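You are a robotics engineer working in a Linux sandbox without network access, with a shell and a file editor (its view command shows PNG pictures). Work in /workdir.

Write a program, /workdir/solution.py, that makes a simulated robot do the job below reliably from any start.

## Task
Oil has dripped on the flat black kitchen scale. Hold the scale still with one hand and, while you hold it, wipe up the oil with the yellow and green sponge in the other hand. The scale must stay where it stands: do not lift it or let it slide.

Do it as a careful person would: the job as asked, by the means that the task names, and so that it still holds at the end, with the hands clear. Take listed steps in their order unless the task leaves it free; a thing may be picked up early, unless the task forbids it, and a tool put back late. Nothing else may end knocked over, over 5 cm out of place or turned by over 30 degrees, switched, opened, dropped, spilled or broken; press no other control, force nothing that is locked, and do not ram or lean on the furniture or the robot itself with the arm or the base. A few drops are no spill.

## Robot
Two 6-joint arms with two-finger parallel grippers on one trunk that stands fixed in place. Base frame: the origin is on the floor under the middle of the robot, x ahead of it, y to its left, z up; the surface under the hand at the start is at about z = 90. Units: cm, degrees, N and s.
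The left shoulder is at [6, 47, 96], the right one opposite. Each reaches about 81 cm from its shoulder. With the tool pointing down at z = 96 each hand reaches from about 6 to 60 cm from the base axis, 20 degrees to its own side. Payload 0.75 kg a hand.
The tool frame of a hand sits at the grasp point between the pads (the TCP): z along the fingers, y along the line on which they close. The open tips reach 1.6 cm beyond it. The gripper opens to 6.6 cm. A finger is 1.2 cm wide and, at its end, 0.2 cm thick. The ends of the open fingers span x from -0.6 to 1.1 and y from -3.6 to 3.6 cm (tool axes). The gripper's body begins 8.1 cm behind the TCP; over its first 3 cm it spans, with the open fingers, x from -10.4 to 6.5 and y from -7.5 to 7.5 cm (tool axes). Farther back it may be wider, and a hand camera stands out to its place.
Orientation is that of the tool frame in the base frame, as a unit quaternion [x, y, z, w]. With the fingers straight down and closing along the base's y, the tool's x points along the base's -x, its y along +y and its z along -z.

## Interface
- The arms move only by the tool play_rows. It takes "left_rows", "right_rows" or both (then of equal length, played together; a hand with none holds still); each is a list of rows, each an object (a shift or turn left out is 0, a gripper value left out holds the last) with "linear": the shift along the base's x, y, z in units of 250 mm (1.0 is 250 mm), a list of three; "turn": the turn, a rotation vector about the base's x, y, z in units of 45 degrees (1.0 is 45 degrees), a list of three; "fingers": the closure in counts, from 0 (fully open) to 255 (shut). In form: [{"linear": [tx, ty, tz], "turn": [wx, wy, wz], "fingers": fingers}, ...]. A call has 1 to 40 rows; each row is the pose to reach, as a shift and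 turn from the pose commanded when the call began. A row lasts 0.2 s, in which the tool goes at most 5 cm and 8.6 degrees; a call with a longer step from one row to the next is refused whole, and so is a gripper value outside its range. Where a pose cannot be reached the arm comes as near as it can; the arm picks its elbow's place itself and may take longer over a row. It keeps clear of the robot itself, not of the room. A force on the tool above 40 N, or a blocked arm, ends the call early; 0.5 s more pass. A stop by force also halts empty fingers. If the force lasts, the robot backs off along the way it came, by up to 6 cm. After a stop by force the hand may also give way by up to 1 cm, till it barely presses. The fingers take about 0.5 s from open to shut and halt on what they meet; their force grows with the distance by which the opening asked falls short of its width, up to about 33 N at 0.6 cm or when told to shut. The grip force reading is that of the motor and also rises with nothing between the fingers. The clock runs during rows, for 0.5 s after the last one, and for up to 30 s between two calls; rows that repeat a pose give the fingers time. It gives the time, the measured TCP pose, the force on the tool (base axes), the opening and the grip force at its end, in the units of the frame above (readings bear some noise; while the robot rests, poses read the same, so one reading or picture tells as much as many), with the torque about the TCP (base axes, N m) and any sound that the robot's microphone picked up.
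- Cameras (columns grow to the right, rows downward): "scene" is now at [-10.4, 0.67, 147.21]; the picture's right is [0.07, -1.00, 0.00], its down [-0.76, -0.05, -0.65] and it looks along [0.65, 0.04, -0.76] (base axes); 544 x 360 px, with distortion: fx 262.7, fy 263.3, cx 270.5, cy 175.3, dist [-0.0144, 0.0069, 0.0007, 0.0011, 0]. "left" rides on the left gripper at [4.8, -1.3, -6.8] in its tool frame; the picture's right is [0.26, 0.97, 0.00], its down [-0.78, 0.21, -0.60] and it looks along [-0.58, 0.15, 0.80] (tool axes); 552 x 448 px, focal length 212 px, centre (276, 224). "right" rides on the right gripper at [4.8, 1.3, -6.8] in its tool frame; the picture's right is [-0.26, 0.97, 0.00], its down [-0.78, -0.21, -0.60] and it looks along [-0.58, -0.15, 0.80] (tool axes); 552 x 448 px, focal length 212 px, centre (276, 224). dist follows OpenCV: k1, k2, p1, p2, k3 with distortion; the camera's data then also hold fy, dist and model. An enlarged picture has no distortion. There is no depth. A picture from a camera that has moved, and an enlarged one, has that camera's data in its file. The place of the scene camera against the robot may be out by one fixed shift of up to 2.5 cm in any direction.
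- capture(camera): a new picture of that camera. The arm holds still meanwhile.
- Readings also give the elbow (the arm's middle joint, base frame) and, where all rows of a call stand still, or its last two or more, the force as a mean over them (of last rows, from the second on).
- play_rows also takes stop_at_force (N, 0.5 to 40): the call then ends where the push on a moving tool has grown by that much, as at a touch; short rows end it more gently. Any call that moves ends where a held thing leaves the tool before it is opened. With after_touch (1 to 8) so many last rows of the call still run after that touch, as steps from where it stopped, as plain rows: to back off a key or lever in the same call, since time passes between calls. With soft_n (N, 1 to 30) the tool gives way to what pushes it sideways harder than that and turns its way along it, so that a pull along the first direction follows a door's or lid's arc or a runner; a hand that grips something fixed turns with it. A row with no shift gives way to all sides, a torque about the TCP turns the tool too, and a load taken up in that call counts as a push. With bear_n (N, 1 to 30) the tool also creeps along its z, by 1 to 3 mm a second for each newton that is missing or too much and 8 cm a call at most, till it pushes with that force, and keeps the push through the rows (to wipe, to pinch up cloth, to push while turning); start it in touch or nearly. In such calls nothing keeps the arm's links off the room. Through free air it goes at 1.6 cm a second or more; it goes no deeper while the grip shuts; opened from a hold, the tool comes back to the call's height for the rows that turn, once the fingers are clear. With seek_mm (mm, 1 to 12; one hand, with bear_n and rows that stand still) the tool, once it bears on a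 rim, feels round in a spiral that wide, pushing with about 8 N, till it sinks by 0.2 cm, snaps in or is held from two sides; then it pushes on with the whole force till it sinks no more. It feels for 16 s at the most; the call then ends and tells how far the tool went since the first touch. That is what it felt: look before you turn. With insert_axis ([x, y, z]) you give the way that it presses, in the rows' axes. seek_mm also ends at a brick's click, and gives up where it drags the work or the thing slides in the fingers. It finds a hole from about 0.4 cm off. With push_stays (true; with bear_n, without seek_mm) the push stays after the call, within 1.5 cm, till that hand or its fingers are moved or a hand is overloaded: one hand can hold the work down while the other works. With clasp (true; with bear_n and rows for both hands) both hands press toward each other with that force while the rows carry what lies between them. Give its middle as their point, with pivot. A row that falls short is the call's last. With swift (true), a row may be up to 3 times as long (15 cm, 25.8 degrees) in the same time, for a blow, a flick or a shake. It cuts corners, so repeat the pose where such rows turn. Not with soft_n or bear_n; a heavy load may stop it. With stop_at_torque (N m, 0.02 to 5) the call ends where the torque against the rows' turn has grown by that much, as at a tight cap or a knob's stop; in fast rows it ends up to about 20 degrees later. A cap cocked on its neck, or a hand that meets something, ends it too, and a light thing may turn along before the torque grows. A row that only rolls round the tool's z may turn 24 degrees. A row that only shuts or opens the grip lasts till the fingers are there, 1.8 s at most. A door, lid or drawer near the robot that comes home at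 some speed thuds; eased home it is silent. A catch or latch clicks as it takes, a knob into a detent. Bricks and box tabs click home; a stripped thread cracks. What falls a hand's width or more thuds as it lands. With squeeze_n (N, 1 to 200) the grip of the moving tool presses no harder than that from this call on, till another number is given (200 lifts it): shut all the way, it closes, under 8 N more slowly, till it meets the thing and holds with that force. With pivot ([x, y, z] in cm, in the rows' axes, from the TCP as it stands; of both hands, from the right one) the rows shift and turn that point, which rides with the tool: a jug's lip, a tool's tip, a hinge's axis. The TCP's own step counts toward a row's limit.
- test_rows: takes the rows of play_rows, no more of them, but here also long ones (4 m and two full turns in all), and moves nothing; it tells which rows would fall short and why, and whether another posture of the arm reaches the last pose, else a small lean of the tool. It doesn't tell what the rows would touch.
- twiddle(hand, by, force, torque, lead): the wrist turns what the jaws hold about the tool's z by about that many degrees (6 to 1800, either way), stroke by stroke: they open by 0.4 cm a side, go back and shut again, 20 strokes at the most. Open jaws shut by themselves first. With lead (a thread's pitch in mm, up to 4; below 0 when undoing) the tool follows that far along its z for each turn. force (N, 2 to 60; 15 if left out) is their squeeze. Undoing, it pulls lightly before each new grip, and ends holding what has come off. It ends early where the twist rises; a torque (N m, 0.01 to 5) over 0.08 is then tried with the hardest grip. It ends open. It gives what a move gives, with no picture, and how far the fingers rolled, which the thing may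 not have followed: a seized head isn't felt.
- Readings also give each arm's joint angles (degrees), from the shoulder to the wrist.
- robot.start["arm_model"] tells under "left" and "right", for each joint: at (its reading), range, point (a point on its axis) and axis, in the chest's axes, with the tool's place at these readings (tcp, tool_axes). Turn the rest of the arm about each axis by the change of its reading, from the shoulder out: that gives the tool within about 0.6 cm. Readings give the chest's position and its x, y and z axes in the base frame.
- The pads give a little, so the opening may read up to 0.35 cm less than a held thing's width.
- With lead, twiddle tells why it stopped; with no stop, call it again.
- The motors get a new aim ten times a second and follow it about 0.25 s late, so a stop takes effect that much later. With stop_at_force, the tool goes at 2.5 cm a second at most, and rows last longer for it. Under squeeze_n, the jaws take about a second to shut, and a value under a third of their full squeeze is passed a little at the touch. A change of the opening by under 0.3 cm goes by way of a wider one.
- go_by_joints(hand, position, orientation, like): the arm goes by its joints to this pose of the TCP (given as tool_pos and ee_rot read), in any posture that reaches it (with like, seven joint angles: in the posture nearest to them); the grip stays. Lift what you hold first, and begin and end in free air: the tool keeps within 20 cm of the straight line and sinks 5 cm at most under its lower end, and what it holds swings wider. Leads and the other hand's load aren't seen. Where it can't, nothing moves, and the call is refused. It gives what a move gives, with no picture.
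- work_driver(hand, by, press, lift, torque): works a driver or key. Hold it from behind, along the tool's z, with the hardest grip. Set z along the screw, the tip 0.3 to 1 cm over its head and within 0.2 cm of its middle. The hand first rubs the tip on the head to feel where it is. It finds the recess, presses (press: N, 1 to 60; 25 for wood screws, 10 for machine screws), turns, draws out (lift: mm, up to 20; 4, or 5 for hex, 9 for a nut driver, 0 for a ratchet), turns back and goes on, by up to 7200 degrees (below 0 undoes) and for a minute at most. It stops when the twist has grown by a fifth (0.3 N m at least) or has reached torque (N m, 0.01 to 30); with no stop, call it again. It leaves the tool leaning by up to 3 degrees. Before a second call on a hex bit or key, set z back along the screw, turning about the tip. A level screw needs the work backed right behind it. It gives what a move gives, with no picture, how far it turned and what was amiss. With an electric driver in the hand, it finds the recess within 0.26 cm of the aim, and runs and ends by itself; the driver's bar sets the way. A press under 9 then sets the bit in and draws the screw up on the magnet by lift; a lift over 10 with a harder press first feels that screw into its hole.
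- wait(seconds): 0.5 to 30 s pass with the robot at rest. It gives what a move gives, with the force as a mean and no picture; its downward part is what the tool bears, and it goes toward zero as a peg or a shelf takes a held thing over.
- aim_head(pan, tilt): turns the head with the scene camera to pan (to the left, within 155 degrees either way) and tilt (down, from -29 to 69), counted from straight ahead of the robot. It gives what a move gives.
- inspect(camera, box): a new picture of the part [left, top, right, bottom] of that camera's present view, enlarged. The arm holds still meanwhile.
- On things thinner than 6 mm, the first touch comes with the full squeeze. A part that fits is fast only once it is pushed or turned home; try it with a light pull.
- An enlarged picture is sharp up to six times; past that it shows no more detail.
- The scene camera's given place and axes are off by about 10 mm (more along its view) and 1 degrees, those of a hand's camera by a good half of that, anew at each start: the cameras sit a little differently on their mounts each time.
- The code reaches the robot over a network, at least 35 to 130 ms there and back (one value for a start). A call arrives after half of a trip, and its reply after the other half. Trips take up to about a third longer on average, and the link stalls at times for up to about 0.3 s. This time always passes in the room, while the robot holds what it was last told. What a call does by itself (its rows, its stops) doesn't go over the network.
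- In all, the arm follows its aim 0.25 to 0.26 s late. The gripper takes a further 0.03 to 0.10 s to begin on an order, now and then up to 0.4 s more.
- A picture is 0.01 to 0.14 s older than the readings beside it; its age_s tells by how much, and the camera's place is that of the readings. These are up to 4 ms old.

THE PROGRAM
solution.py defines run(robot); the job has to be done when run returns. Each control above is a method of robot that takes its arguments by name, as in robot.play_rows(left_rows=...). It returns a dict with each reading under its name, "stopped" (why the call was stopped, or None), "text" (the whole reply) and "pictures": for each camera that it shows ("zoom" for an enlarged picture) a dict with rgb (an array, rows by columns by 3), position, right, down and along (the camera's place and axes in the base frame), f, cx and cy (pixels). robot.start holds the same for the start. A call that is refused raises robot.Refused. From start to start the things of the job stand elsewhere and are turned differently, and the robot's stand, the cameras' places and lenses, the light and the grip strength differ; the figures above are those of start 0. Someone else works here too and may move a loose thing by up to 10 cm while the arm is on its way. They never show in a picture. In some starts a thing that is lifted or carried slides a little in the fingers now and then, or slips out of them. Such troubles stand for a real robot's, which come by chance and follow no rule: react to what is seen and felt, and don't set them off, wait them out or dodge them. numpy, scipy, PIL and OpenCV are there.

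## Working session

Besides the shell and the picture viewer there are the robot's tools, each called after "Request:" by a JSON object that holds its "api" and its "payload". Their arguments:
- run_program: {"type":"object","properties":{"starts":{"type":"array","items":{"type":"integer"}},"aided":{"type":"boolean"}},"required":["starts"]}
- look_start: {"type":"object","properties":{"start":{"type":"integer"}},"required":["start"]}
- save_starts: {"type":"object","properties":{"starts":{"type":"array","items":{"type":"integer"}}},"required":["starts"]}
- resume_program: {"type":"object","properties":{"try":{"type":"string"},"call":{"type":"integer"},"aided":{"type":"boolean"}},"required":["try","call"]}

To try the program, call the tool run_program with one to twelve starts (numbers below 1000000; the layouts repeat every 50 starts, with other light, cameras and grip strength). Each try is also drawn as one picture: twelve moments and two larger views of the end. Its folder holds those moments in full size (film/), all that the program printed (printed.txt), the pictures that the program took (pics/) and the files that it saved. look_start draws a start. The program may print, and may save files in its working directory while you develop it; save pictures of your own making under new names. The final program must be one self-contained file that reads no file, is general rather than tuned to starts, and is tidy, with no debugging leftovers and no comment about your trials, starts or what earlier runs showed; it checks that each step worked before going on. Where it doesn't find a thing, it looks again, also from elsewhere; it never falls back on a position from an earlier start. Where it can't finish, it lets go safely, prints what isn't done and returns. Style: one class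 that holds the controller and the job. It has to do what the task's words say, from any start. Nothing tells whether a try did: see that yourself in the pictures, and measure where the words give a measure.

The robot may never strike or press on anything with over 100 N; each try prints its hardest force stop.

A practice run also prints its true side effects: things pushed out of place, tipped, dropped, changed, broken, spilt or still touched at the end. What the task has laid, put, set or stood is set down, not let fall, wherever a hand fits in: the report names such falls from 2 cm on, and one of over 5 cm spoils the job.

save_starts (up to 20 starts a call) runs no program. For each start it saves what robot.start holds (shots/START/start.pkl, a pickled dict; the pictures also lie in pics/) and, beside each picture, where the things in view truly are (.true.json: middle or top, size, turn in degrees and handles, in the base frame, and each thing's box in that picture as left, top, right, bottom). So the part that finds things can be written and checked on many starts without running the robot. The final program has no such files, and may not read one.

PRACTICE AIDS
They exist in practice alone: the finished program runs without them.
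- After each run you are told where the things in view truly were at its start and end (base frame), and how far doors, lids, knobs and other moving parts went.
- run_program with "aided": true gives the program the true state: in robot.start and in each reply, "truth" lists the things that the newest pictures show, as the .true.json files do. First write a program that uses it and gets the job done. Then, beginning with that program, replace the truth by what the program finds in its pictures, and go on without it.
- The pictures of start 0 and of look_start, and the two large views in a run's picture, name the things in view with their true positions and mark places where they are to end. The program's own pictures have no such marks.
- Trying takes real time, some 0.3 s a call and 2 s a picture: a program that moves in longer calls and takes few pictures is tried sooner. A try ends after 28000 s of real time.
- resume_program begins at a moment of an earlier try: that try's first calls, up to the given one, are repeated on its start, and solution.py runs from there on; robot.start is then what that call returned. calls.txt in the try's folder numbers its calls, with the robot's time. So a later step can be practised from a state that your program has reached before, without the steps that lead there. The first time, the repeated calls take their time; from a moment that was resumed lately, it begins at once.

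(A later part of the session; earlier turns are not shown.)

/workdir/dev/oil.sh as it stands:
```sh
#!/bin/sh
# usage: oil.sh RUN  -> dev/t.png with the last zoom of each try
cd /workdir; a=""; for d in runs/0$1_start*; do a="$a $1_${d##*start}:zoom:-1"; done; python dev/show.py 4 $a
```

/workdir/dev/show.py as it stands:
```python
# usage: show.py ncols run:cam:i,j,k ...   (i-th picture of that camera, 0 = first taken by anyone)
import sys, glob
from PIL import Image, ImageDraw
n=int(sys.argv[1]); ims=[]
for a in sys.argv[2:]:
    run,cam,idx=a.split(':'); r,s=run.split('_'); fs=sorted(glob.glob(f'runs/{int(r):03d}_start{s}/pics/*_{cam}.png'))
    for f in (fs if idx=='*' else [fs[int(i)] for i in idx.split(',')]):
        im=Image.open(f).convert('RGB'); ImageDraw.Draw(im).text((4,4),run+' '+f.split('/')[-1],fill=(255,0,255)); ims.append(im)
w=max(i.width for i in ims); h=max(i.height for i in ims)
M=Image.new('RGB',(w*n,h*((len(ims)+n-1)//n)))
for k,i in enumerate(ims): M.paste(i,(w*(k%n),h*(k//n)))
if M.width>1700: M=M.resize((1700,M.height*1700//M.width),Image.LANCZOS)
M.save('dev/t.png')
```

Request:
{"api": "run_program", "payload": {"starts": [535570,252171,651872,84123,123674,882976,159227,604128,959829,100030,836381,356782]}}

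```text
start 535570: the program ran to its end; ended at 115 s after 82 calls; force stops 0; side effects: none; picture: runs/064_start535570/film.png
truly, at the start (base frame, cm): sponge middle [34.0, -26.9, 91.6]; kitchen scale middle [43.9, 5.6, 90.9], turned 71.0 degrees; kitchen scale tare button middle [53.8, 8.0, 91.9], slid to -0.0 (shut 0.0, open 0.2); cordless stick blender middle [67.5, -38.5, 108.5], turned -90.0 degrees; jug of lye solution middle [64.0, 30.0, 97.2], turned 110.0 degrees; saucepan of soap batter middle [68.5, -31.4, 96.3], turned -90.0 degrees
truly, at the end (base frame, cm): sponge middle [33.7, -26.3, 91.6]; kitchen scale middle [44.0, 5.5, 90.9], turned 71.0 degrees; splash goggles middle [56.6, 49.1, 91.9], turned -87.0 degrees; jug of lye solution middle [64.0, 30.0, 97.2], turned 110.0 degrees; cordless stick blender middle [67.5, -38.5, 108.5], turned -90.0 degrees; kitchen scale tare button middle [53.9, 7.9, 91.9], slid to -0.0 (shut 0.0, open 0.2); saucepan of soap batter middle [68.5, -31.4, 96.3], turned -90.0 degrees; lid middle [68.0, 54.0, 113.3], turned -70.0 degrees
truly, parts that move: kitchen scale tare button slides from 0 (shut) to 2 (open) mm: -0 at the start, -0 to -0 on the way, -0 at the end
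Done: wiping up the oil.
Done: putting the sponge back.
Done: taking the hands away.

start 252171: the program ran to its end; ended at 112 s after 81 calls; force stops 0; side effects: none; picture: runs/064_start252171/film.png
truly, at the start (base frame, cm): sponge middle [40.1, -33.3, 91.6]; kitchen scale middle [44.0, -1.1, 90.9], turned -84.0 degrees; kitchen scale tare button middle [36.0, -7.4, 91.9], slid to -0.0 (shut 0.0, open 0.2); cordless stick blender middle [67.5, -43.5, 108.5], turned -90.0 degrees; saucepan of soap batter middle [68.5, -36.4, 96.3], turned -90.0 degrees; jug of lye solution middle [64.0, 25.0, 97.2], turned 110.0 degrees
truly, at the end (base frame, cm): sponge middle [40.5, -32.9, 91.6]; kitchen scale middle [44.1, -1.2, 90.9], turned -84.0 degrees; splash goggles middle [56.6, 44.1, 91.9], turned -87.0 degrees; kitchen scale tare button middle [36.1, -7.5, 91.9], slid to -0.0 (shut 0.0, open 0.2); cordless stick blender middle [67.5, -43.5, 108.5], turned -90.0 degrees; jug of lye solution middle [64.0, 25.0, 97.2], turned 110.0 degrees; lid middle [68.0, 49.0, 113.3], turned -70.0 degrees; bottle of olive oil middle [68.0, 49.0, 101.9], turned -70.0 degrees; saucepan of soap batter middle [68.5, -36.4, 96.3], turned -90.0 degrees
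truly, parts that move: kitchen scale tare button slides from 0 (shut) to 2 (open) mm: -0 at the start, -0 to -0 on the way, -0 at the end
Done: wiping up the oil.
Done: putting the sponge back.
Done: taking the hands away.

start 651872: the program ran to its end; ended at 108 s after 80 calls; force stops 0; side effects: none; picture: runs/064_start651872/film.png
truly, at the start (base frame, cm): sponge middle [27.2, -9.2, 91.6]; kitchen scale middle [42.0, 9.3, 90.9], turned -106.0 degrees; kitchen scale tare button middle [32.2, 6.3, 91.9], slid to -0.0 (shut 0.0, open 0.2)
truly, at the end (base frame, cm): sponge middle [28.9, -8.7, 91.6]; kitchen scale middle [42.1, 9.2, 90.9], turned -106.0 degrees; kitchen scale tare button middle [32.3, 6.2, 91.9], slid to -0.0 (shut 0.0, open 0.2); splash goggles middle [56.6, 54.1, 91.9], turned -87.0 degrees; jug of lye solution middle [64.0, 35.0, 97.2], turned 110.0 degrees; cordless stick blender middle [67.5, -33.5, 108.5], turned -90.0 degrees
truly, parts that move: kitchen scale tare button slides from 0 (shut) to 2 (open) mm: -0 at the start, -0 to -0 on the way, -0 at the end
Done: wiping up the oil.
Done: putting the sponge back.
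Done: taking the hands away.

start 84123: the program ran to its end; ended at 118 s after 88 calls; force stops 0; side effects: none; picture: runs/064_start84123/film.png
truly, at the start (base frame, cm): sponge middle [42.4, -19.8, 91.6]; kitchen scale middle [49.1, 10.5, 90.9], turned 60.0 degrees; kitchen scale tare button middle [59.3, 11.0, 91.9], slid to -0.0 (shut 0.0, open 0.2); cordless stick blender middle [72.5, -33.5, 108.5], turned -90.0 degrees
truly, at the end (base frame, cm): sponge middle [42.5, -20.8, 91.6]; kitchen scale middle [49.1, 10.5, 90.9], turned 60.0 degrees; splash goggles middle [61.6, 54.1, 91.9], turned -87.0 degrees; kitchen scale tare button middle [59.3, 10.9, 91.9], slid to -0.0 (shut 0.0, open 0.2); jug of lye solution middle [69.0, 35.0, 97.2], turned 110.0 degrees; cordless stick blender middle [72.5, -33.5, 108.5], turned -90.0 degrees
truly, parts that move: kitchen scale tare button slides from 0 (shut) to 2 (open) mm: -0 at the start, -0 to -0 on the way, -0 at the end
Done: wiping up the oil.
Done: putting the sponge back.
Done: taking the hands away.

start 123674: the program ran to its end; ended at 144 s after 98 calls; force stops 0; side effects: none; picture: runs/064_start123674/film.png
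truly, at the start (base frame, cm): sponge middle [44.9, -10.0, 91.6]; kitchen scale middle [43.0, 5.0, 90.9], turned -90.0 degrees; kitchen scale tare button middle [34.4, -0.5, 91.9], slid to -0.0 (shut 0.0, open 0.2); jug of lye solution middle [64.0, 30.0, 97.2], turned 110.0 degrees
truly, at the end (base frame, cm): sponge middle [44.1, -9.1, 91.6]; kitchen scale middle [43.1, 4.9, 90.9], turned -90.0 degrees; splash goggles middle [56.6, 49.1, 91.9], turned -87.0 degrees; kitchen scale tare button middle [34.5, -0.6, 91.9], slid to -0.0 (shut 0.0, open 0.2); cordless stick blender middle [67.5, -38.5, 108.5], turned -90.0 degrees; jug of lye solution middle [64.0, 30.0, 97.2], turned 110.0 degrees; saucepan of soap batter middle [68.5, -31.5, 96.3], turned -90.0 degrees
truly, parts that move: kitchen scale tare button slides from 0 (shut) to 2 (open) mm: -0 at the start, -0 to -0 on the way, -0 at the end
Done: wiping up the oil.
Done: putting the sponge back.
Done: taking the hands away.

start 882976: the program ran to its end; ended at 110 s after 80 calls; force stops 0; side effects: none; picture: runs/064_start882976/film.png
truly, at the start (base frame, cm): sponge middle [39.0, -25.5, 91.6]; kitchen scale middle [46.8, -0.4, 90.9], turned -1.0 degrees; kitchen scale tare button middle [52.2, -9.1, 91.9], slid to -0.0 (shut 0.0, open 0.2); cordless stick blender middle [72.5, -43.5, 108.5], turned -90.0 degrees
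truly, at the end (base frame, cm): sponge middle [38.8, -25.3, 91.6]; kitchen scale middle [46.9, -0.5, 90.9], turned -1.0 degrees; splash goggles middle [61.6, 44.1, 91.9], turned -87.0 degrees; kitchen scale tare button middle [52.2, -9.1, 91.9], slid to -0.0 (shut 0.0, open 0.2); cordless stick blender middle [72.5, -43.5, 108.5], turned -90.0 degrees; jug of lye solution middle [69.0, 25.0, 97.2], turned 110.0 degrees
truly, parts that move: kitchen scale tare button slides from 0 (shut) to 2 (open) mm: -0 at the start, -0 to -0 on the way, -0 at the end
Done: wiping up the oil.
Done: putting the sponge back.
Done: taking the hands away.

start 159227: the program ran to its end; ended at 115 s after 84 calls; force stops 0; side effects: none; picture: runs/064_start159227/film.png
truly, at the start (base frame, cm): sponge middle [40.7, -20.5, 91.6]; kitchen scale middle [43.0, 5.0, 90.9], turned -90.0 degrees; kitchen scale tare button middle [34.4, -0.5, 91.9], slid to -0.0 (shut 0.0, open 0.2); cordless stick blender middle [67.5, -38.5, 108.5], turned -90.0 degrees; jug of lye solution middle [64.0, 30.0, 97.2], turned 110.0 degrees; saucepan of soap batter middle [68.5, -31.4, 96.3], turned -90.0 degrees
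truly, at the end (base frame, cm): sponge middle [41.0, -20.7, 91.6]; kitchen scale middle [43.1, 4.9, 90.9], turned -90.0 degrees; splash goggles middle [56.6, 49.1, 91.9], turned -87.0 degrees; cordless stick blender middle [67.5, -38.5, 108.5], turned -90.0 degrees; jug of lye solution middle [64.0, 30.0, 97.2], turned 110.0 degrees; kitchen scale tare button middle [34.5, -0.6, 91.9], slid to -0.0 (shut 0.0, open 0.2); saucepan of soap batter middle [68.5, -31.4, 96.3], turned -90.0 degrees
truly, parts that move: kitchen scale tare button slides from 0 (shut) to 2 (open) mm: -0 at the start, -0 to -0 on the way, -0 at the end
Done: wiping up the oil.
Done: putting the sponge back.
Done: taking the hands away.

start 604128: the program ran to its end; ended at 119 s after 82 calls; force stops 0; side effects: none; picture: runs/064_start604128/film.png
truly, at the start (base frame, cm): sponge middle [36.9, -26.7, 91.6]; kitchen scale middle [43.0, 5.0, 90.9], turned -90.0 degrees; kitchen scale tare button middle [34.4, -0.5, 91.9], slid to -0.0 (shut 0.0, open 0.2); cordless stick blender middle [67.5, -38.5, 108.5], turned -90.0 degrees; saucepan of soap batter middle [68.5, -31.4, 96.3], turned -90.0 degrees; jug of lye solution middle [64.0, 30.0, 97.2], turned 110.0 degrees
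truly, at the end (base frame, cm): sponge middle [37.0, -27.1, 91.6]; kitchen scale middle [43.1, 4.9, 90.9], turned -90.0 degrees; splash goggles middle [56.6, 49.1, 91.9], turned -87.0 degrees; jug of lye solution middle [64.0, 30.0, 97.2], turned 110.0 degrees; kitchen scale tare button middle [34.5, -0.6, 91.9], slid to -0.0 (shut 0.0, open 0.2); cordless stick blender middle [67.5, -38.5, 108.5], turned -90.0 degrees; saucepan of soap batter middle [68.5, -31.4, 96.3], turned -90.0 degrees
truly, parts that move: kitchen scale tare button slides from 0 (shut) to 2 (open) mm: -0 at the start, -0 to -0 on the way, -0 at the end
Done: wiping up the oil.
Done: putting the sponge back.
Done: taking the hands away.

start 959829: the program ran to its end; ended at 110 s after 82 calls; force stops 0; side effects: none; picture: runs/064_start959829/film.png
truly, at the start (base frame, cm): sponge middle [27.2, -22.3, 91.6]; kitchen scale middle [41.6, -0.4, 90.9], turned -51.0 degrees; kitchen scale tare button middle [38.5, -10.1, 91.9], slid to -0.0 (shut 0.0, open 0.2); jug of lye solution middle [64.0, 25.0, 97.2], turned 110.0 degrees; cordless stick blender middle [67.5, -43.5, 108.5], turned -90.0 degrees
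truly, at the end (base frame, cm): sponge middle [29.2, -22.7, 91.6]; kitchen scale middle [41.6, -0.5, 90.9], turned -51.0 degrees; splash goggles middle [56.6, 44.1, 91.9], turned -87.0 degrees; kitchen scale tare button middle [38.4, -10.1, 91.9], slid to -0.0 (shut 0.0, open 0.2); cordless stick blender middle [67.5, -43.5, 108.5], turned -90.0 degrees; jug of lye solution middle [64.0, 25.0, 97.2], turned 110.0 degrees; lid middle [68.0, 49.0, 113.3], turned -70.0 degrees; bottle of olive oil middle [68.0, 49.0, 101.9], turned -70.0 degrees; saucepan of soap batter middle [68.5, -36.5, 96.3], turned -90.0 degrees
truly, parts that move: kitchen scale tare button slides from 0 (shut) to 2 (open) mm: -0 at the start, -0 to -0 on the way, -0 at the end; induction plate heat dial turns from 210 (shut) to 0 (open) degrees: 210 at the start, 210 to 210 on the way, 210 at the end
Done: wiping up the oil.
Done: putting the sponge back.
Done: taking the hands away.

start 100030: the program ran to its end; ended at 116 s after 85 calls; force stops 0; side effects: none; picture: runs/064_start100030/film.png
truly, at the start (base frame, cm): sponge middle [34.8, -19.4, 91.6]; kitchen scale middle [43.4, 3.4, 90.9], turned -179.0 degrees; kitchen scale tare button middle [37.7, 11.9, 91.9], slid to -0.0 (shut 0.0, open 0.2); jug of lye solution middle [64.0, 30.0, 97.2], turned 110.0 degrees
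truly, at the end (base frame, cm): sponge middle [35.1, -19.8, 91.6]; kitchen scale middle [43.4, 3.4, 90.9], turned -179.0 degrees; kitchen scale tare button middle [37.8, 11.9, 91.9], slid to -0.0 (shut 0.0, open 0.2); splash goggles middle [56.6, 49.1, 91.9], turned -87.0 degrees; jug of lye solution middle [64.0, 30.0, 97.2], turned 110.0 degrees; cordless stick blender middle [67.5, -38.5, 108.5], turned -90.0 degrees; saucepan of soap batter middle [68.5, -31.5, 96.3], turned -90.0 degrees
truly, parts that move: kitchen scale tare button slides from 0 (shut) to 2 (open) mm: -0 at the start, -0 to -0 on the way, -0 at the end; induction plate heat dial turns from 210 (shut) to 0 (open) degrees: 210 at the start, 210 to 210 on the way, 210 at the end
Done: wiping up the oil.
Done: putting the sponge back.
Done: taking the hands away.

start 836381: the program ran to its end; ended at 129 s after 88 calls; force stops 0; side effects: none; picture: runs/064_start836381/film.png
truly, at the start (base frame, cm): sponge middle [43.9, -17.1, 91.6]; kitchen scale middle [42.7, 9.3, 90.9], turned -2.0 degrees; kitchen scale tare button middle [47.9, 0.5, 91.9], slid to -0.0 (shut 0.0, open 0.2); probe thermometer middle [58.0, -87.1, 90.9], turned -90.0 degrees
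truly, at the end (base frame, cm): sponge middle [44.2, -17.0, 91.6]; kitchen scale middle [42.7, 9.2, 90.9], turned -2.0 degrees; splash goggles middle [56.6, 54.1, 91.9], turned -87.0 degrees; jug of lye solution middle [64.0, 35.0, 97.2], turned 110.0 degrees; cordless stick blender middle [67.5, -33.5, 108.5], turned -90.0 degrees; kitchen scale tare button middle [48.0, 0.5, 91.9], slid to -0.0 (shut 0.0, open 0.2)
truly, parts that move: kitchen scale tare button slides from 0 (shut) to 2 (open) mm: -0 at the start, -0 to -0 on the way, -0 at the end
Done: wiping up the oil.
Done: putting the sponge back.
Done: taking the hands away.

start 356782: the program ran to its end; ended at 121 s after 86 calls; force stops 0; side effects: none; picture: runs/064_start356782/film.png
truly, at the start (base frame, cm): sponge middle [45.0, -22.0, 91.6]; kitchen scale middle [48.5, 10.0, 90.9], turned 99.0 degrees; kitchen scale tare button middle [56.2, 16.7, 91.9], slid to -0.0 (shut 0.0, open 0.2); probe thermometer middle [63.0, -87.1, 90.9], turned -90.0 degrees
truly, at the end (base frame, cm): sponge middle [43.8, -22.1, 91.6]; kitchen scale middle [48.6, 9.9, 90.9], turned 99.0 degrees; kitchen scale tare button middle [56.2, 16.7, 91.9], slid to -0.0 (shut 0.0, open 0.2); splash goggles middle [61.6, 54.1, 91.9], turned -87.0 degrees; jug of lye solution middle [69.0, 35.0, 97.2], turned 110.0 degrees; cordless stick blender middle [72.5, -33.5, 108.5], turned -90.0 degrees
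truly, parts that move: kitchen scale tare button slides from 0 (shut) to 2 (open) mm: -0 at the start, -0 to -0 on the way, -0 at the end
Done: wiping up the oil.
Done: putting the sponge back.
Done: taking the hands away.
```

```bash
cd /workdir && dev/oil.sh 64
```

```text
(no output)
```

View /workdir/dev/t.png

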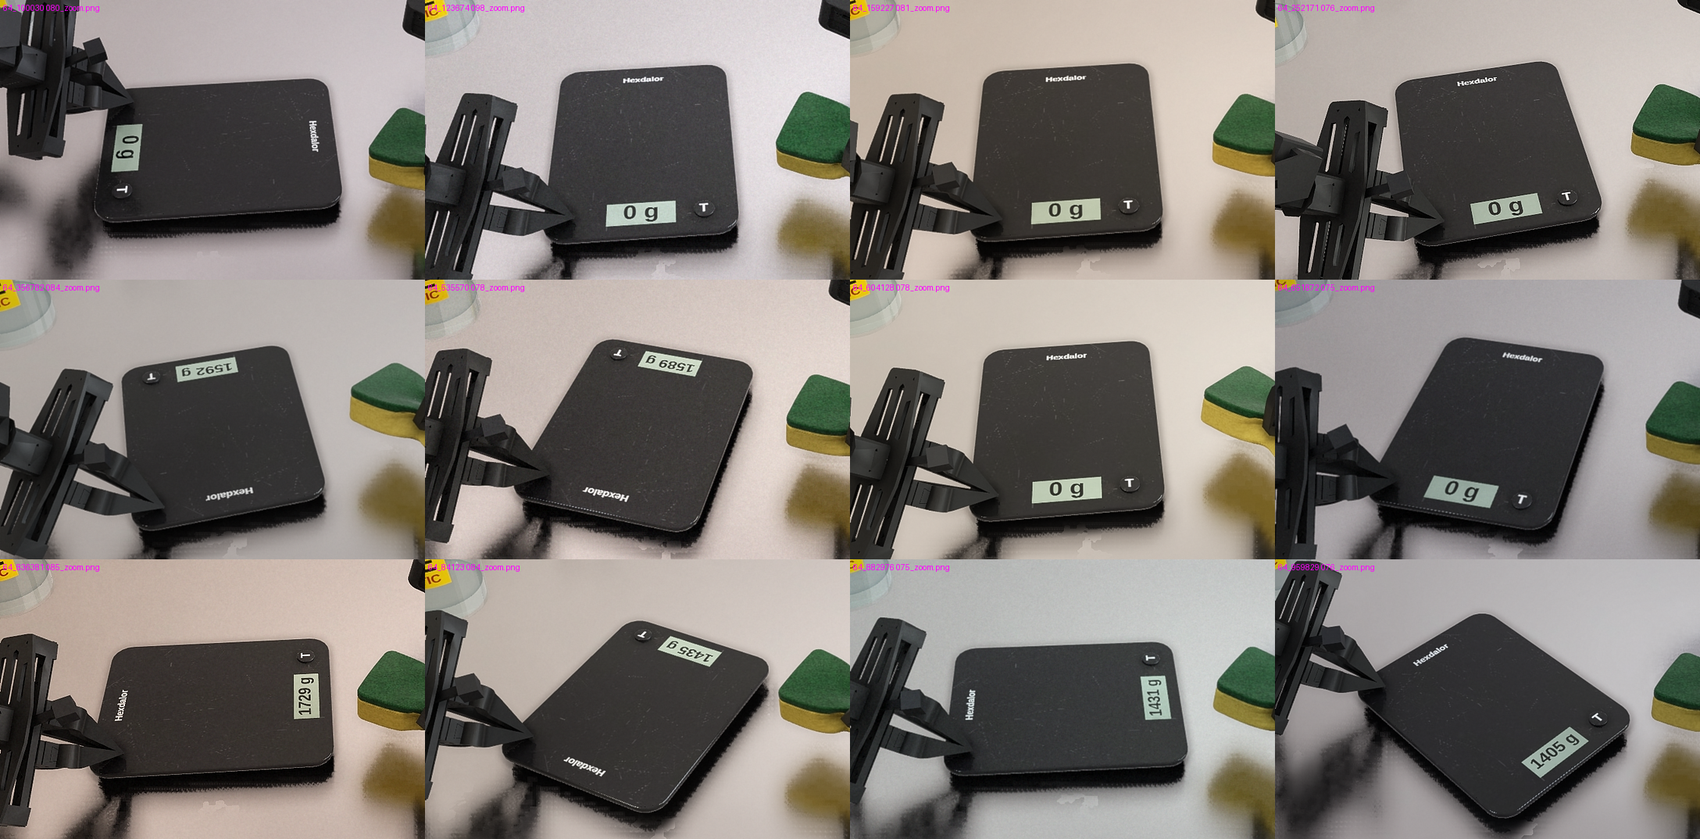

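Request:
{"api": "run_program", "payload": {"starts": [66433,145834,715485,690136,119487,399338,153639,907841,700542,101843,931444,207846]}}

```text
start 66433: the program ran to its end; ended at 111 s after 83 calls; force stops 0; side effects: none; picture: runs/065_start66433/film.png
truly, at the start (base frame, cm): sponge middle [39.0, -16.7, 91.6]; kitchen scale middle [49.1, 5.8, 90.9], turned 2.0 degrees; kitchen scale tare button middle [55.0, -2.6, 91.9], slid to -0.0 (shut 0.0, open 0.2)
truly, at the end (base frame, cm): sponge middle [38.9, -16.2, 91.6]; kitchen scale middle [49.2, 5.7, 90.9], turned 2.0 degrees; splash goggles middle [61.6, 49.1, 91.9], turned -87.0 degrees; jug of lye solution middle [69.0, 30.0, 97.2], turned 110.0 degrees; cordless stick blender middle [72.5, -38.5, 108.5], turned -90.0 degrees
truly, parts that move: kitchen scale tare button slides from 0 (shut) to 2 (open) mm: -0 at the start, -0 to -0 on the way, -0 at the end
Done: wiping up the oil.
Done: putting the sponge back.
Done: taking the hands away.

start 145834: the program ran to its end; ended at 111 s after 81 calls; force stops 0; side effects: none; picture: runs/065_start145834/film.png
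truly, at the start (base frame, cm): sponge middle [40.2, -19.7, 91.6]; kitchen scale middle [43.6, 5.6, 90.9], turned 7.0 degrees; kitchen scale tare button middle [50.1, -2.3, 91.9], slid to -0.0 (shut 0.0, open 0.2); cordless stick blender middle [67.5, -38.5, 108.5], turned -90.0 degrees; saucepan of soap batter middle [68.5, -31.4, 96.3], turned -90.0 degrees; jug of lye solution middle [64.0, 30.0, 97.2], turned 110.0 degrees
truly, at the end (base frame, cm): sponge middle [40.0, -19.4, 91.6]; kitchen scale middle [43.7, 5.5, 90.9], turned 7.0 degrees; splash goggles middle [56.6, 49.1, 91.9], turned -87.0 degrees; jug of lye solution middle [64.0, 30.0, 97.2], turned 110.0 degrees; cordless stick blender middle [67.5, -38.5, 108.5], turned -90.0 degrees; lid middle [68.0, 54.0, 113.3], turned -70.0 degrees; saucepan of soap batter middle [68.5, -31.4, 96.3], turned -90.0 degrees
truly, parts that move: kitchen scale tare button slides from 0 (shut) to 2 (open) mm: -0 at the start, -0 to -0 on the way, -0 at the end
Done: wiping up the oil.
Done: putting the sponge back.
Done: taking the hands away.

start 715485: the program ran to its end; ended at 110 s after 82 calls; force stops 0; side effects: none; picture: runs/065_start715485/film.png
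truly, at the start (base frame, cm): sponge middle [41.7, -15.2, 91.6]; kitchen scale middle [44.6, 11.0, 90.9], turned 101.0 degrees; kitchen scale tare button middle [52.0, 18.0, 91.9], slid to -0.0 (shut 0.0, open 0.2)
truly, at the end (base frame, cm): sponge middle [42.0, -14.8, 91.6]; kitchen scale middle [44.7, 10.9, 90.9], turned 101.0 degrees; kitchen scale tare button middle [52.0, 18.0, 91.9], slid to -0.0 (shut 0.0, open 0.2); splash goggles middle [56.6, 54.1, 91.9], turned -87.0 degrees; jug of lye solution middle [64.0, 35.0, 97.2], turned 110.0 degrees; cordless stick blender middle [67.5, -33.5, 108.5], turned -90.0 degrees
truly, parts that move: kitchen scale tare button slides from 0 (shut) to 2 (open) mm: -0 at the start, -0 to -0 on the way, -0 at the end
Done: wiping up the oil.
Done: putting the sponge back.
Done: taking the hands away.

start 690136: the program ran to its end; ended at 119 s after 80 calls; force stops 0; side effects: none; picture: runs/065_start690136/film.png
truly, at the start (base frame, cm): sponge middle [37.8, -16.7, 91.6]; kitchen scale middle [42.9, 6.9, 90.9], turned -97.0 degrees; kitchen scale tare button middle [33.7, 2.5, 91.9], slid to -0.0 (shut 0.0, open 0.2); cordless stick blender middle [67.5, -38.5, 108.5], turned -90.0 degrees; jug of lye solution middle [64.0, 30.0, 97.2], turned 110.0 degrees
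truly, at the end (base frame, cm): sponge middle [38.3, -16.6, 91.6]; kitchen scale middle [43.0, 6.8, 90.9], turned -97.0 degrees; splash goggles middle [56.6, 49.1, 91.9], turned -87.0 degrees; kitchen scale tare button middle [33.8, 2.4, 91.9], slid to -0.0 (shut 0.0, open 0.2); jug of lye solution middle [64.0, 30.0, 97.2], turned 110.0 degrees; cordless stick blender middle [67.5, -38.5, 108.5], turned -90.0 degrees; lid middle [68.0, 54.0, 113.3], turned -70.0 degrees; saucepan of soap batter middle [68.5, -31.4, 96.3], turned -90.0 degrees
truly, parts that move: kitchen scale tare button slides from 0 (shut) to 2 (open) mm: -0 at the start, -0 to -0 on the way, -0 at the end
Done: wiping up the oil.
Done: putting the sponge back.
Done: taking the hands away.

start 119487: the program ran to its end; ended at 116 s after 85 calls; force stops 0; side effects: none; picture: runs/065_start119487/film.png
truly, at the start (base frame, cm): sponge middle [40.6, -19.5, 91.6]; kitchen scale middle [41.3, 5.6, 90.9], turned 18.0 degrees; cordless stick blender middle [67.5, -38.5, 108.5], turned -90.0 degrees; jug of lye solution middle [64.0, 30.0, 97.2], turned 110.0 degrees
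truly, at the end (base frame, cm): sponge middle [40.2, -19.4, 91.6]; kitchen scale middle [41.3, 5.6, 90.9], turned 18.0 degrees; splash goggles middle [56.6, 49.1, 91.9], turned -87.0 degrees; jug of lye solution middle [64.0, 30.0, 97.2], turned 110.0 degrees; cordless stick blender middle [67.5, -38.5, 108.5], turned -90.0 degrees; kitchen scale tare button middle [49.2, -1.0, 91.9], slid to -0.0 (shut 0.0, open 0.2); lid middle [68.0, 54.0, 113.3], turned -70.0 degrees; saucepan of soap batter middle [68.5, -31.4, 96.3], turned -90.0 degrees
truly, parts that move: kitchen scale tare button slides from 0 (shut) to 2 (open) mm: -0 at the start, -0 to -0 on the way, -0 at the end; induction plate heat dial turns from 210 (shut) to 0 (open) degrees: 210 at the start, 210 to 210 on the way, 210 at the end
Done: wiping up the oil.
Done: putting the sponge back.
Done: taking the hands away.

start 399338: the program ran to its end; ended at 120 s after 83 calls; force stops 0; side effects: none; picture: runs/065_start399338/film.png
truly, at the start (base frame, cm): sponge middle [28.6, -19.8, 91.6]; kitchen scale middle [43.2, 3.5, 90.9], turned 171.0 degrees; kitchen scale tare button middle [39.1, 12.8, 91.9], slid to -0.0 (shut 0.0, open 0.2); cordless stick blender middle [67.5, -38.5, 108.5], turned -90.0 degrees; saucepan of soap batter middle [68.5, -31.4, 96.3], turned -90.0 degrees; jug of lye solution middle [64.0, 30.0, 97.2], turned 110.0 degrees
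truly, at the end (base frame, cm): sponge middle [26.6, -20.4, 91.6]; kitchen scale middle [43.2, 3.5, 90.9], turned 171.0 degrees; kitchen scale tare button middle [39.1, 12.8, 91.9], slid to -0.0 (shut 0.0, open 0.2); splash goggles middle [56.6, 49.1, 91.9], turned -87.0 degrees; jug of lye solution middle [64.0, 30.0, 97.2], turned 110.0 degrees; cordless stick blender middle [67.5, -38.5, 108.5], turned -90.0 degrees; saucepan of soap batter middle [68.5, -31.4, 96.3], turned -90.0 degrees
truly, parts that move: kitchen scale tare button slides from 0 (shut) to 2 (open) mm: -0 at the start, -0 to -0 on the way, -0 at the end; induction plate heat dial turns from 210 (shut) to 0 (open) degrees: 210 at the start, 210 to 210 on the way, 210 at the end
Done: wiping up the oil.
Done: putting the sponge back.
Done: taking the hands away.

start 153639: the program ran to its end; ended at 116 s after 83 calls; force stops 0; side effects: none; picture: runs/065_start153639/film.png
truly, at the start (base frame, cm): sponge middle [38.6, -28.3, 91.6]; kitchen scale middle [43.0, 5.0, 90.9], turned -90.0 degrees; kitchen scale tare button middle [34.4, -0.5, 91.9], slid to -0.0 (shut 0.0, open 0.2); cordless stick blender middle [67.5, -38.5, 108.5], turned -90.0 degrees; saucepan of soap batter middle [68.5, -31.4, 96.3], turned -90.0 degrees; jug of lye solution middle [64.0, 30.0, 97.2], turned 110.0 degrees
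truly, at the end (base frame, cm): sponge middle [38.9, -28.1, 91.6]; kitchen scale middle [43.1, 4.9, 90.9], turned -90.0 degrees; splash goggles middle [56.6, 49.1, 91.9], turned -87.0 degrees; jug of lye solution middle [64.0, 30.0, 97.2], turned 110.0 degrees; cordless stick blender middle [67.5, -38.5, 108.5], turned -90.0 degrees; kitchen scale tare button middle [34.5, -0.6, 91.9], slid to -0.0 (shut 0.0, open 0.2); saucepan of soap batter middle [68.5, -31.4, 96.3], turned -90.0 degrees; lid middle [68.0, 54.0, 113.3], turned -70.0 degrees
truly, parts that move: kitchen scale tare button slides from 0 (shut) to 2 (open) mm: -0 at the start, -0 to -0 on the way, -0 at the end
Done: wiping up the oil.
Done: putting the sponge back.
Done: taking the hands away.

start 907841: the program ran to its end; ended at 105 s after 80 calls; force stops 0; side effects: none; picture: runs/065_start907841/film.png
truly, at the start (base frame, cm): sponge middle [41.9, -25.7, 91.6]; kitchen scale middle [41.7, -0.9, 90.9], turned -80.0 degrees; kitchen scale tare button middle [34.2, -7.8, 91.9], slid to -0.0 (shut 0.0, open 0.2); jug of lye solution middle [64.0, 25.0, 97.2], turned 110.0 degrees; cordless stick blender middle [67.5, -43.5, 108.5], turned -90.0 degrees
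truly, at the end (base frame, cm): sponge middle [41.9, -25.0, 91.6]; kitchen scale middle [41.8, -1.0, 90.9], turned -80.0 degrees; splash goggles middle [56.6, 44.1, 91.9], turned -87.0 degrees; kitchen scale tare button middle [34.3, -7.9, 91.9], slid to -0.0 (shut 0.0, open 0.2); cordless stick blender middle [67.5, -43.5, 108.5], turned -90.0 degrees; jug of lye solution middle [64.0, 25.0, 97.2], turned 110.0 degrees; lid middle [68.0, 49.0, 113.3], turned -70.0 degrees; bottle of olive oil middle [68.0, 49.0, 101.9], turned -70.0 degrees; saucepan of soap batter middle [68.5, -36.4, 96.3], turned -90.0 degrees
truly, parts that move: kitchen scale tare button slides from 0 (shut) to 2 (open) mm: -0 at the start, -0 to -0 on the way, -0 at the end
Done: wiping up the oil.
Done: putting the sponge back.
Done: taking the hands away.

start 700542: the program ran to its end; ended at 113 s after 82 calls; force stops 0; side effects: none; picture: runs/065_start700542/film.png
truly, at the start (base frame, cm): sponge middle [27.7, -17.3, 91.6]; kitchen scale middle [44.1, 4.5, 90.9], turned -107.0 degrees; kitchen scale tare button middle [34.3, 1.7, 91.9], slid to -0.0 (shut 0.0, open 0.2); cordless stick blender middle [67.5, -38.5, 108.5], turned -90.0 degrees; jug of lye solution middle [64.0, 30.0, 97.2], turned 110.0 degrees
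truly, at the end (base frame, cm): sponge middle [28.9, -17.2, 91.6]; kitchen scale middle [44.2, 4.4, 90.9], turned -107.0 degrees; splash goggles middle [56.6, 49.1, 91.9], turned -87.0 degrees; kitchen scale tare button middle [34.3, 1.6, 91.9], slid to -0.0 (shut 0.0, open 0.2); jug of lye solution middle [64.0, 30.0, 97.2], turned 110.0 degrees; cordless stick blender middle [67.5, -38.5, 108.5], turned -90.0 degrees; saucepan of soap batter middle [68.5, -31.4, 96.3], turned -90.0 degrees
truly, parts that move: kitchen scale tare button slides from 0 (shut) to 2 (open) mm: -0 at the start, -0 to -0 on the way, -0 at the end
Done: wiping up the oil.
Done: putting the sponge back.
Done: taking the hands away.

start 101843: the program ran to its end; ended at 136 s after 98 calls; force stops 0; side effects: none; picture: runs/065_start101843/film.png
truly, at the start (base frame, cm): sponge middle [47.5, -19.0, 91.6]; kitchen scale middle [46.6, 6.2, 90.9], turned -115.0 degrees; kitchen scale tare button middle [36.5, 4.8, 91.9], slid to -0.0 (shut 0.0, open 0.2)
truly, at the end (base frame, cm): sponge middle [46.2, -19.7, 91.6]; kitchen scale middle [46.7, 6.1, 90.9], turned -115.0 degrees; kitchen scale tare button middle [36.5, 4.8, 91.9], slid to -0.0 (shut 0.0, open 0.2); splash goggles middle [61.6, 49.1, 91.9], turned -87.0 degrees; jug of lye solution middle [69.0, 30.0, 97.2], turned 110.0 degrees; cordless stick blender middle [72.5, -38.5, 108.5], turned -90.0 degrees
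truly, parts that move: kitchen scale tare button slides from 0 (shut) to 2 (open) mm: -0 at the start, -0 to -0 on the way, -0 at the end
Done: wiping up the oil.
Done: putting the sponge back.
Done: taking the hands away.

start 931444: the program ran to its end; ended at 113 s after 83 calls; force stops 0; side effects: none; picture: runs/065_start931444/film.png
truly, at the start (base frame, cm): sponge middle [42.5, -22.6, 91.6]; kitchen scale middle [46.8, 10.4, 90.9], turned -117.0 degrees; kitchen scale tare button middle [36.6, 9.4, 91.9], slid to -0.0 (shut 0.0, open 0.2); cordless stick blender middle [72.5, -33.5, 108.5], turned -90.0 degrees
truly, at the end (base frame, cm): sponge middle [42.2, -22.4, 91.6]; kitchen scale middle [46.9, 10.3, 90.9], turned -117.0 degrees; kitchen scale tare button middle [36.7, 9.4, 91.9], slid to -0.0 (shut 0.0, open 0.2); splash goggles middle [61.6, 54.1, 91.9], turned -87.0 degrees; jug of lye solution middle [69.0, 35.0, 97.2], turned 110.0 degrees; cordless stick blender middle [72.5, -33.5, 108.5], turned -90.0 degrees
truly, parts that move: kitchen scale tare button slides from 0 (shut) to 2 (open) mm: -0 at the start, -0 to -0 on the way, -0 at the end
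Done: wiping up the oil.
Done: putting the sponge back.
Done: taking the hands away.

start 207846: the program ran to its end; ended at 120 s after 83 calls; force stops 0; side effects: none; picture: runs/065_start207846/film.png
truly, at the start (base frame, cm): sponge middle [38.5, -33.1, 91.6]; kitchen scale middle [46.9, 0.0, 90.9], turned 165.0 degrees; kitchen scale tare button middle [43.9, 9.7, 91.9], slid to -0.0 (shut 0.0, open 0.2); cordless stick blender middle [72.5, -43.5, 108.5], turned -90.0 degrees
truly, at the end (base frame, cm): sponge middle [37.9, -33.6, 91.6]; kitchen scale middle [46.9, 0.0, 90.9], turned 165.0 degrees; kitchen scale tare button middle [43.9, 9.7, 91.9], slid to -0.0 (shut 0.0, open 0.2); splash goggles middle [61.6, 44.1, 91.9], turned -87.0 degrees; jug of lye solution middle [69.0, 25.0, 97.2], turned 110.0 degrees; cordless stick blender middle [72.5, -43.5, 108.5], turned -90.0 degrees
truly, parts that move: kitchen scale tare button slides from 0 (shut) to 2 (open) mm: -0 at the start, -0 to -0 on the way, -0 at the end; induction plate heat dial turns from 210 (shut) to 0 (open) degrees: 210 at the start, 210 to 210 on the way, 210 at the end
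Done: wiping up the oil.
Done: putting the sponge back.
Done: taking the hands away.
```

```bash
cd /workdir && dev/oil.sh 65
```

```text
(no output)
```

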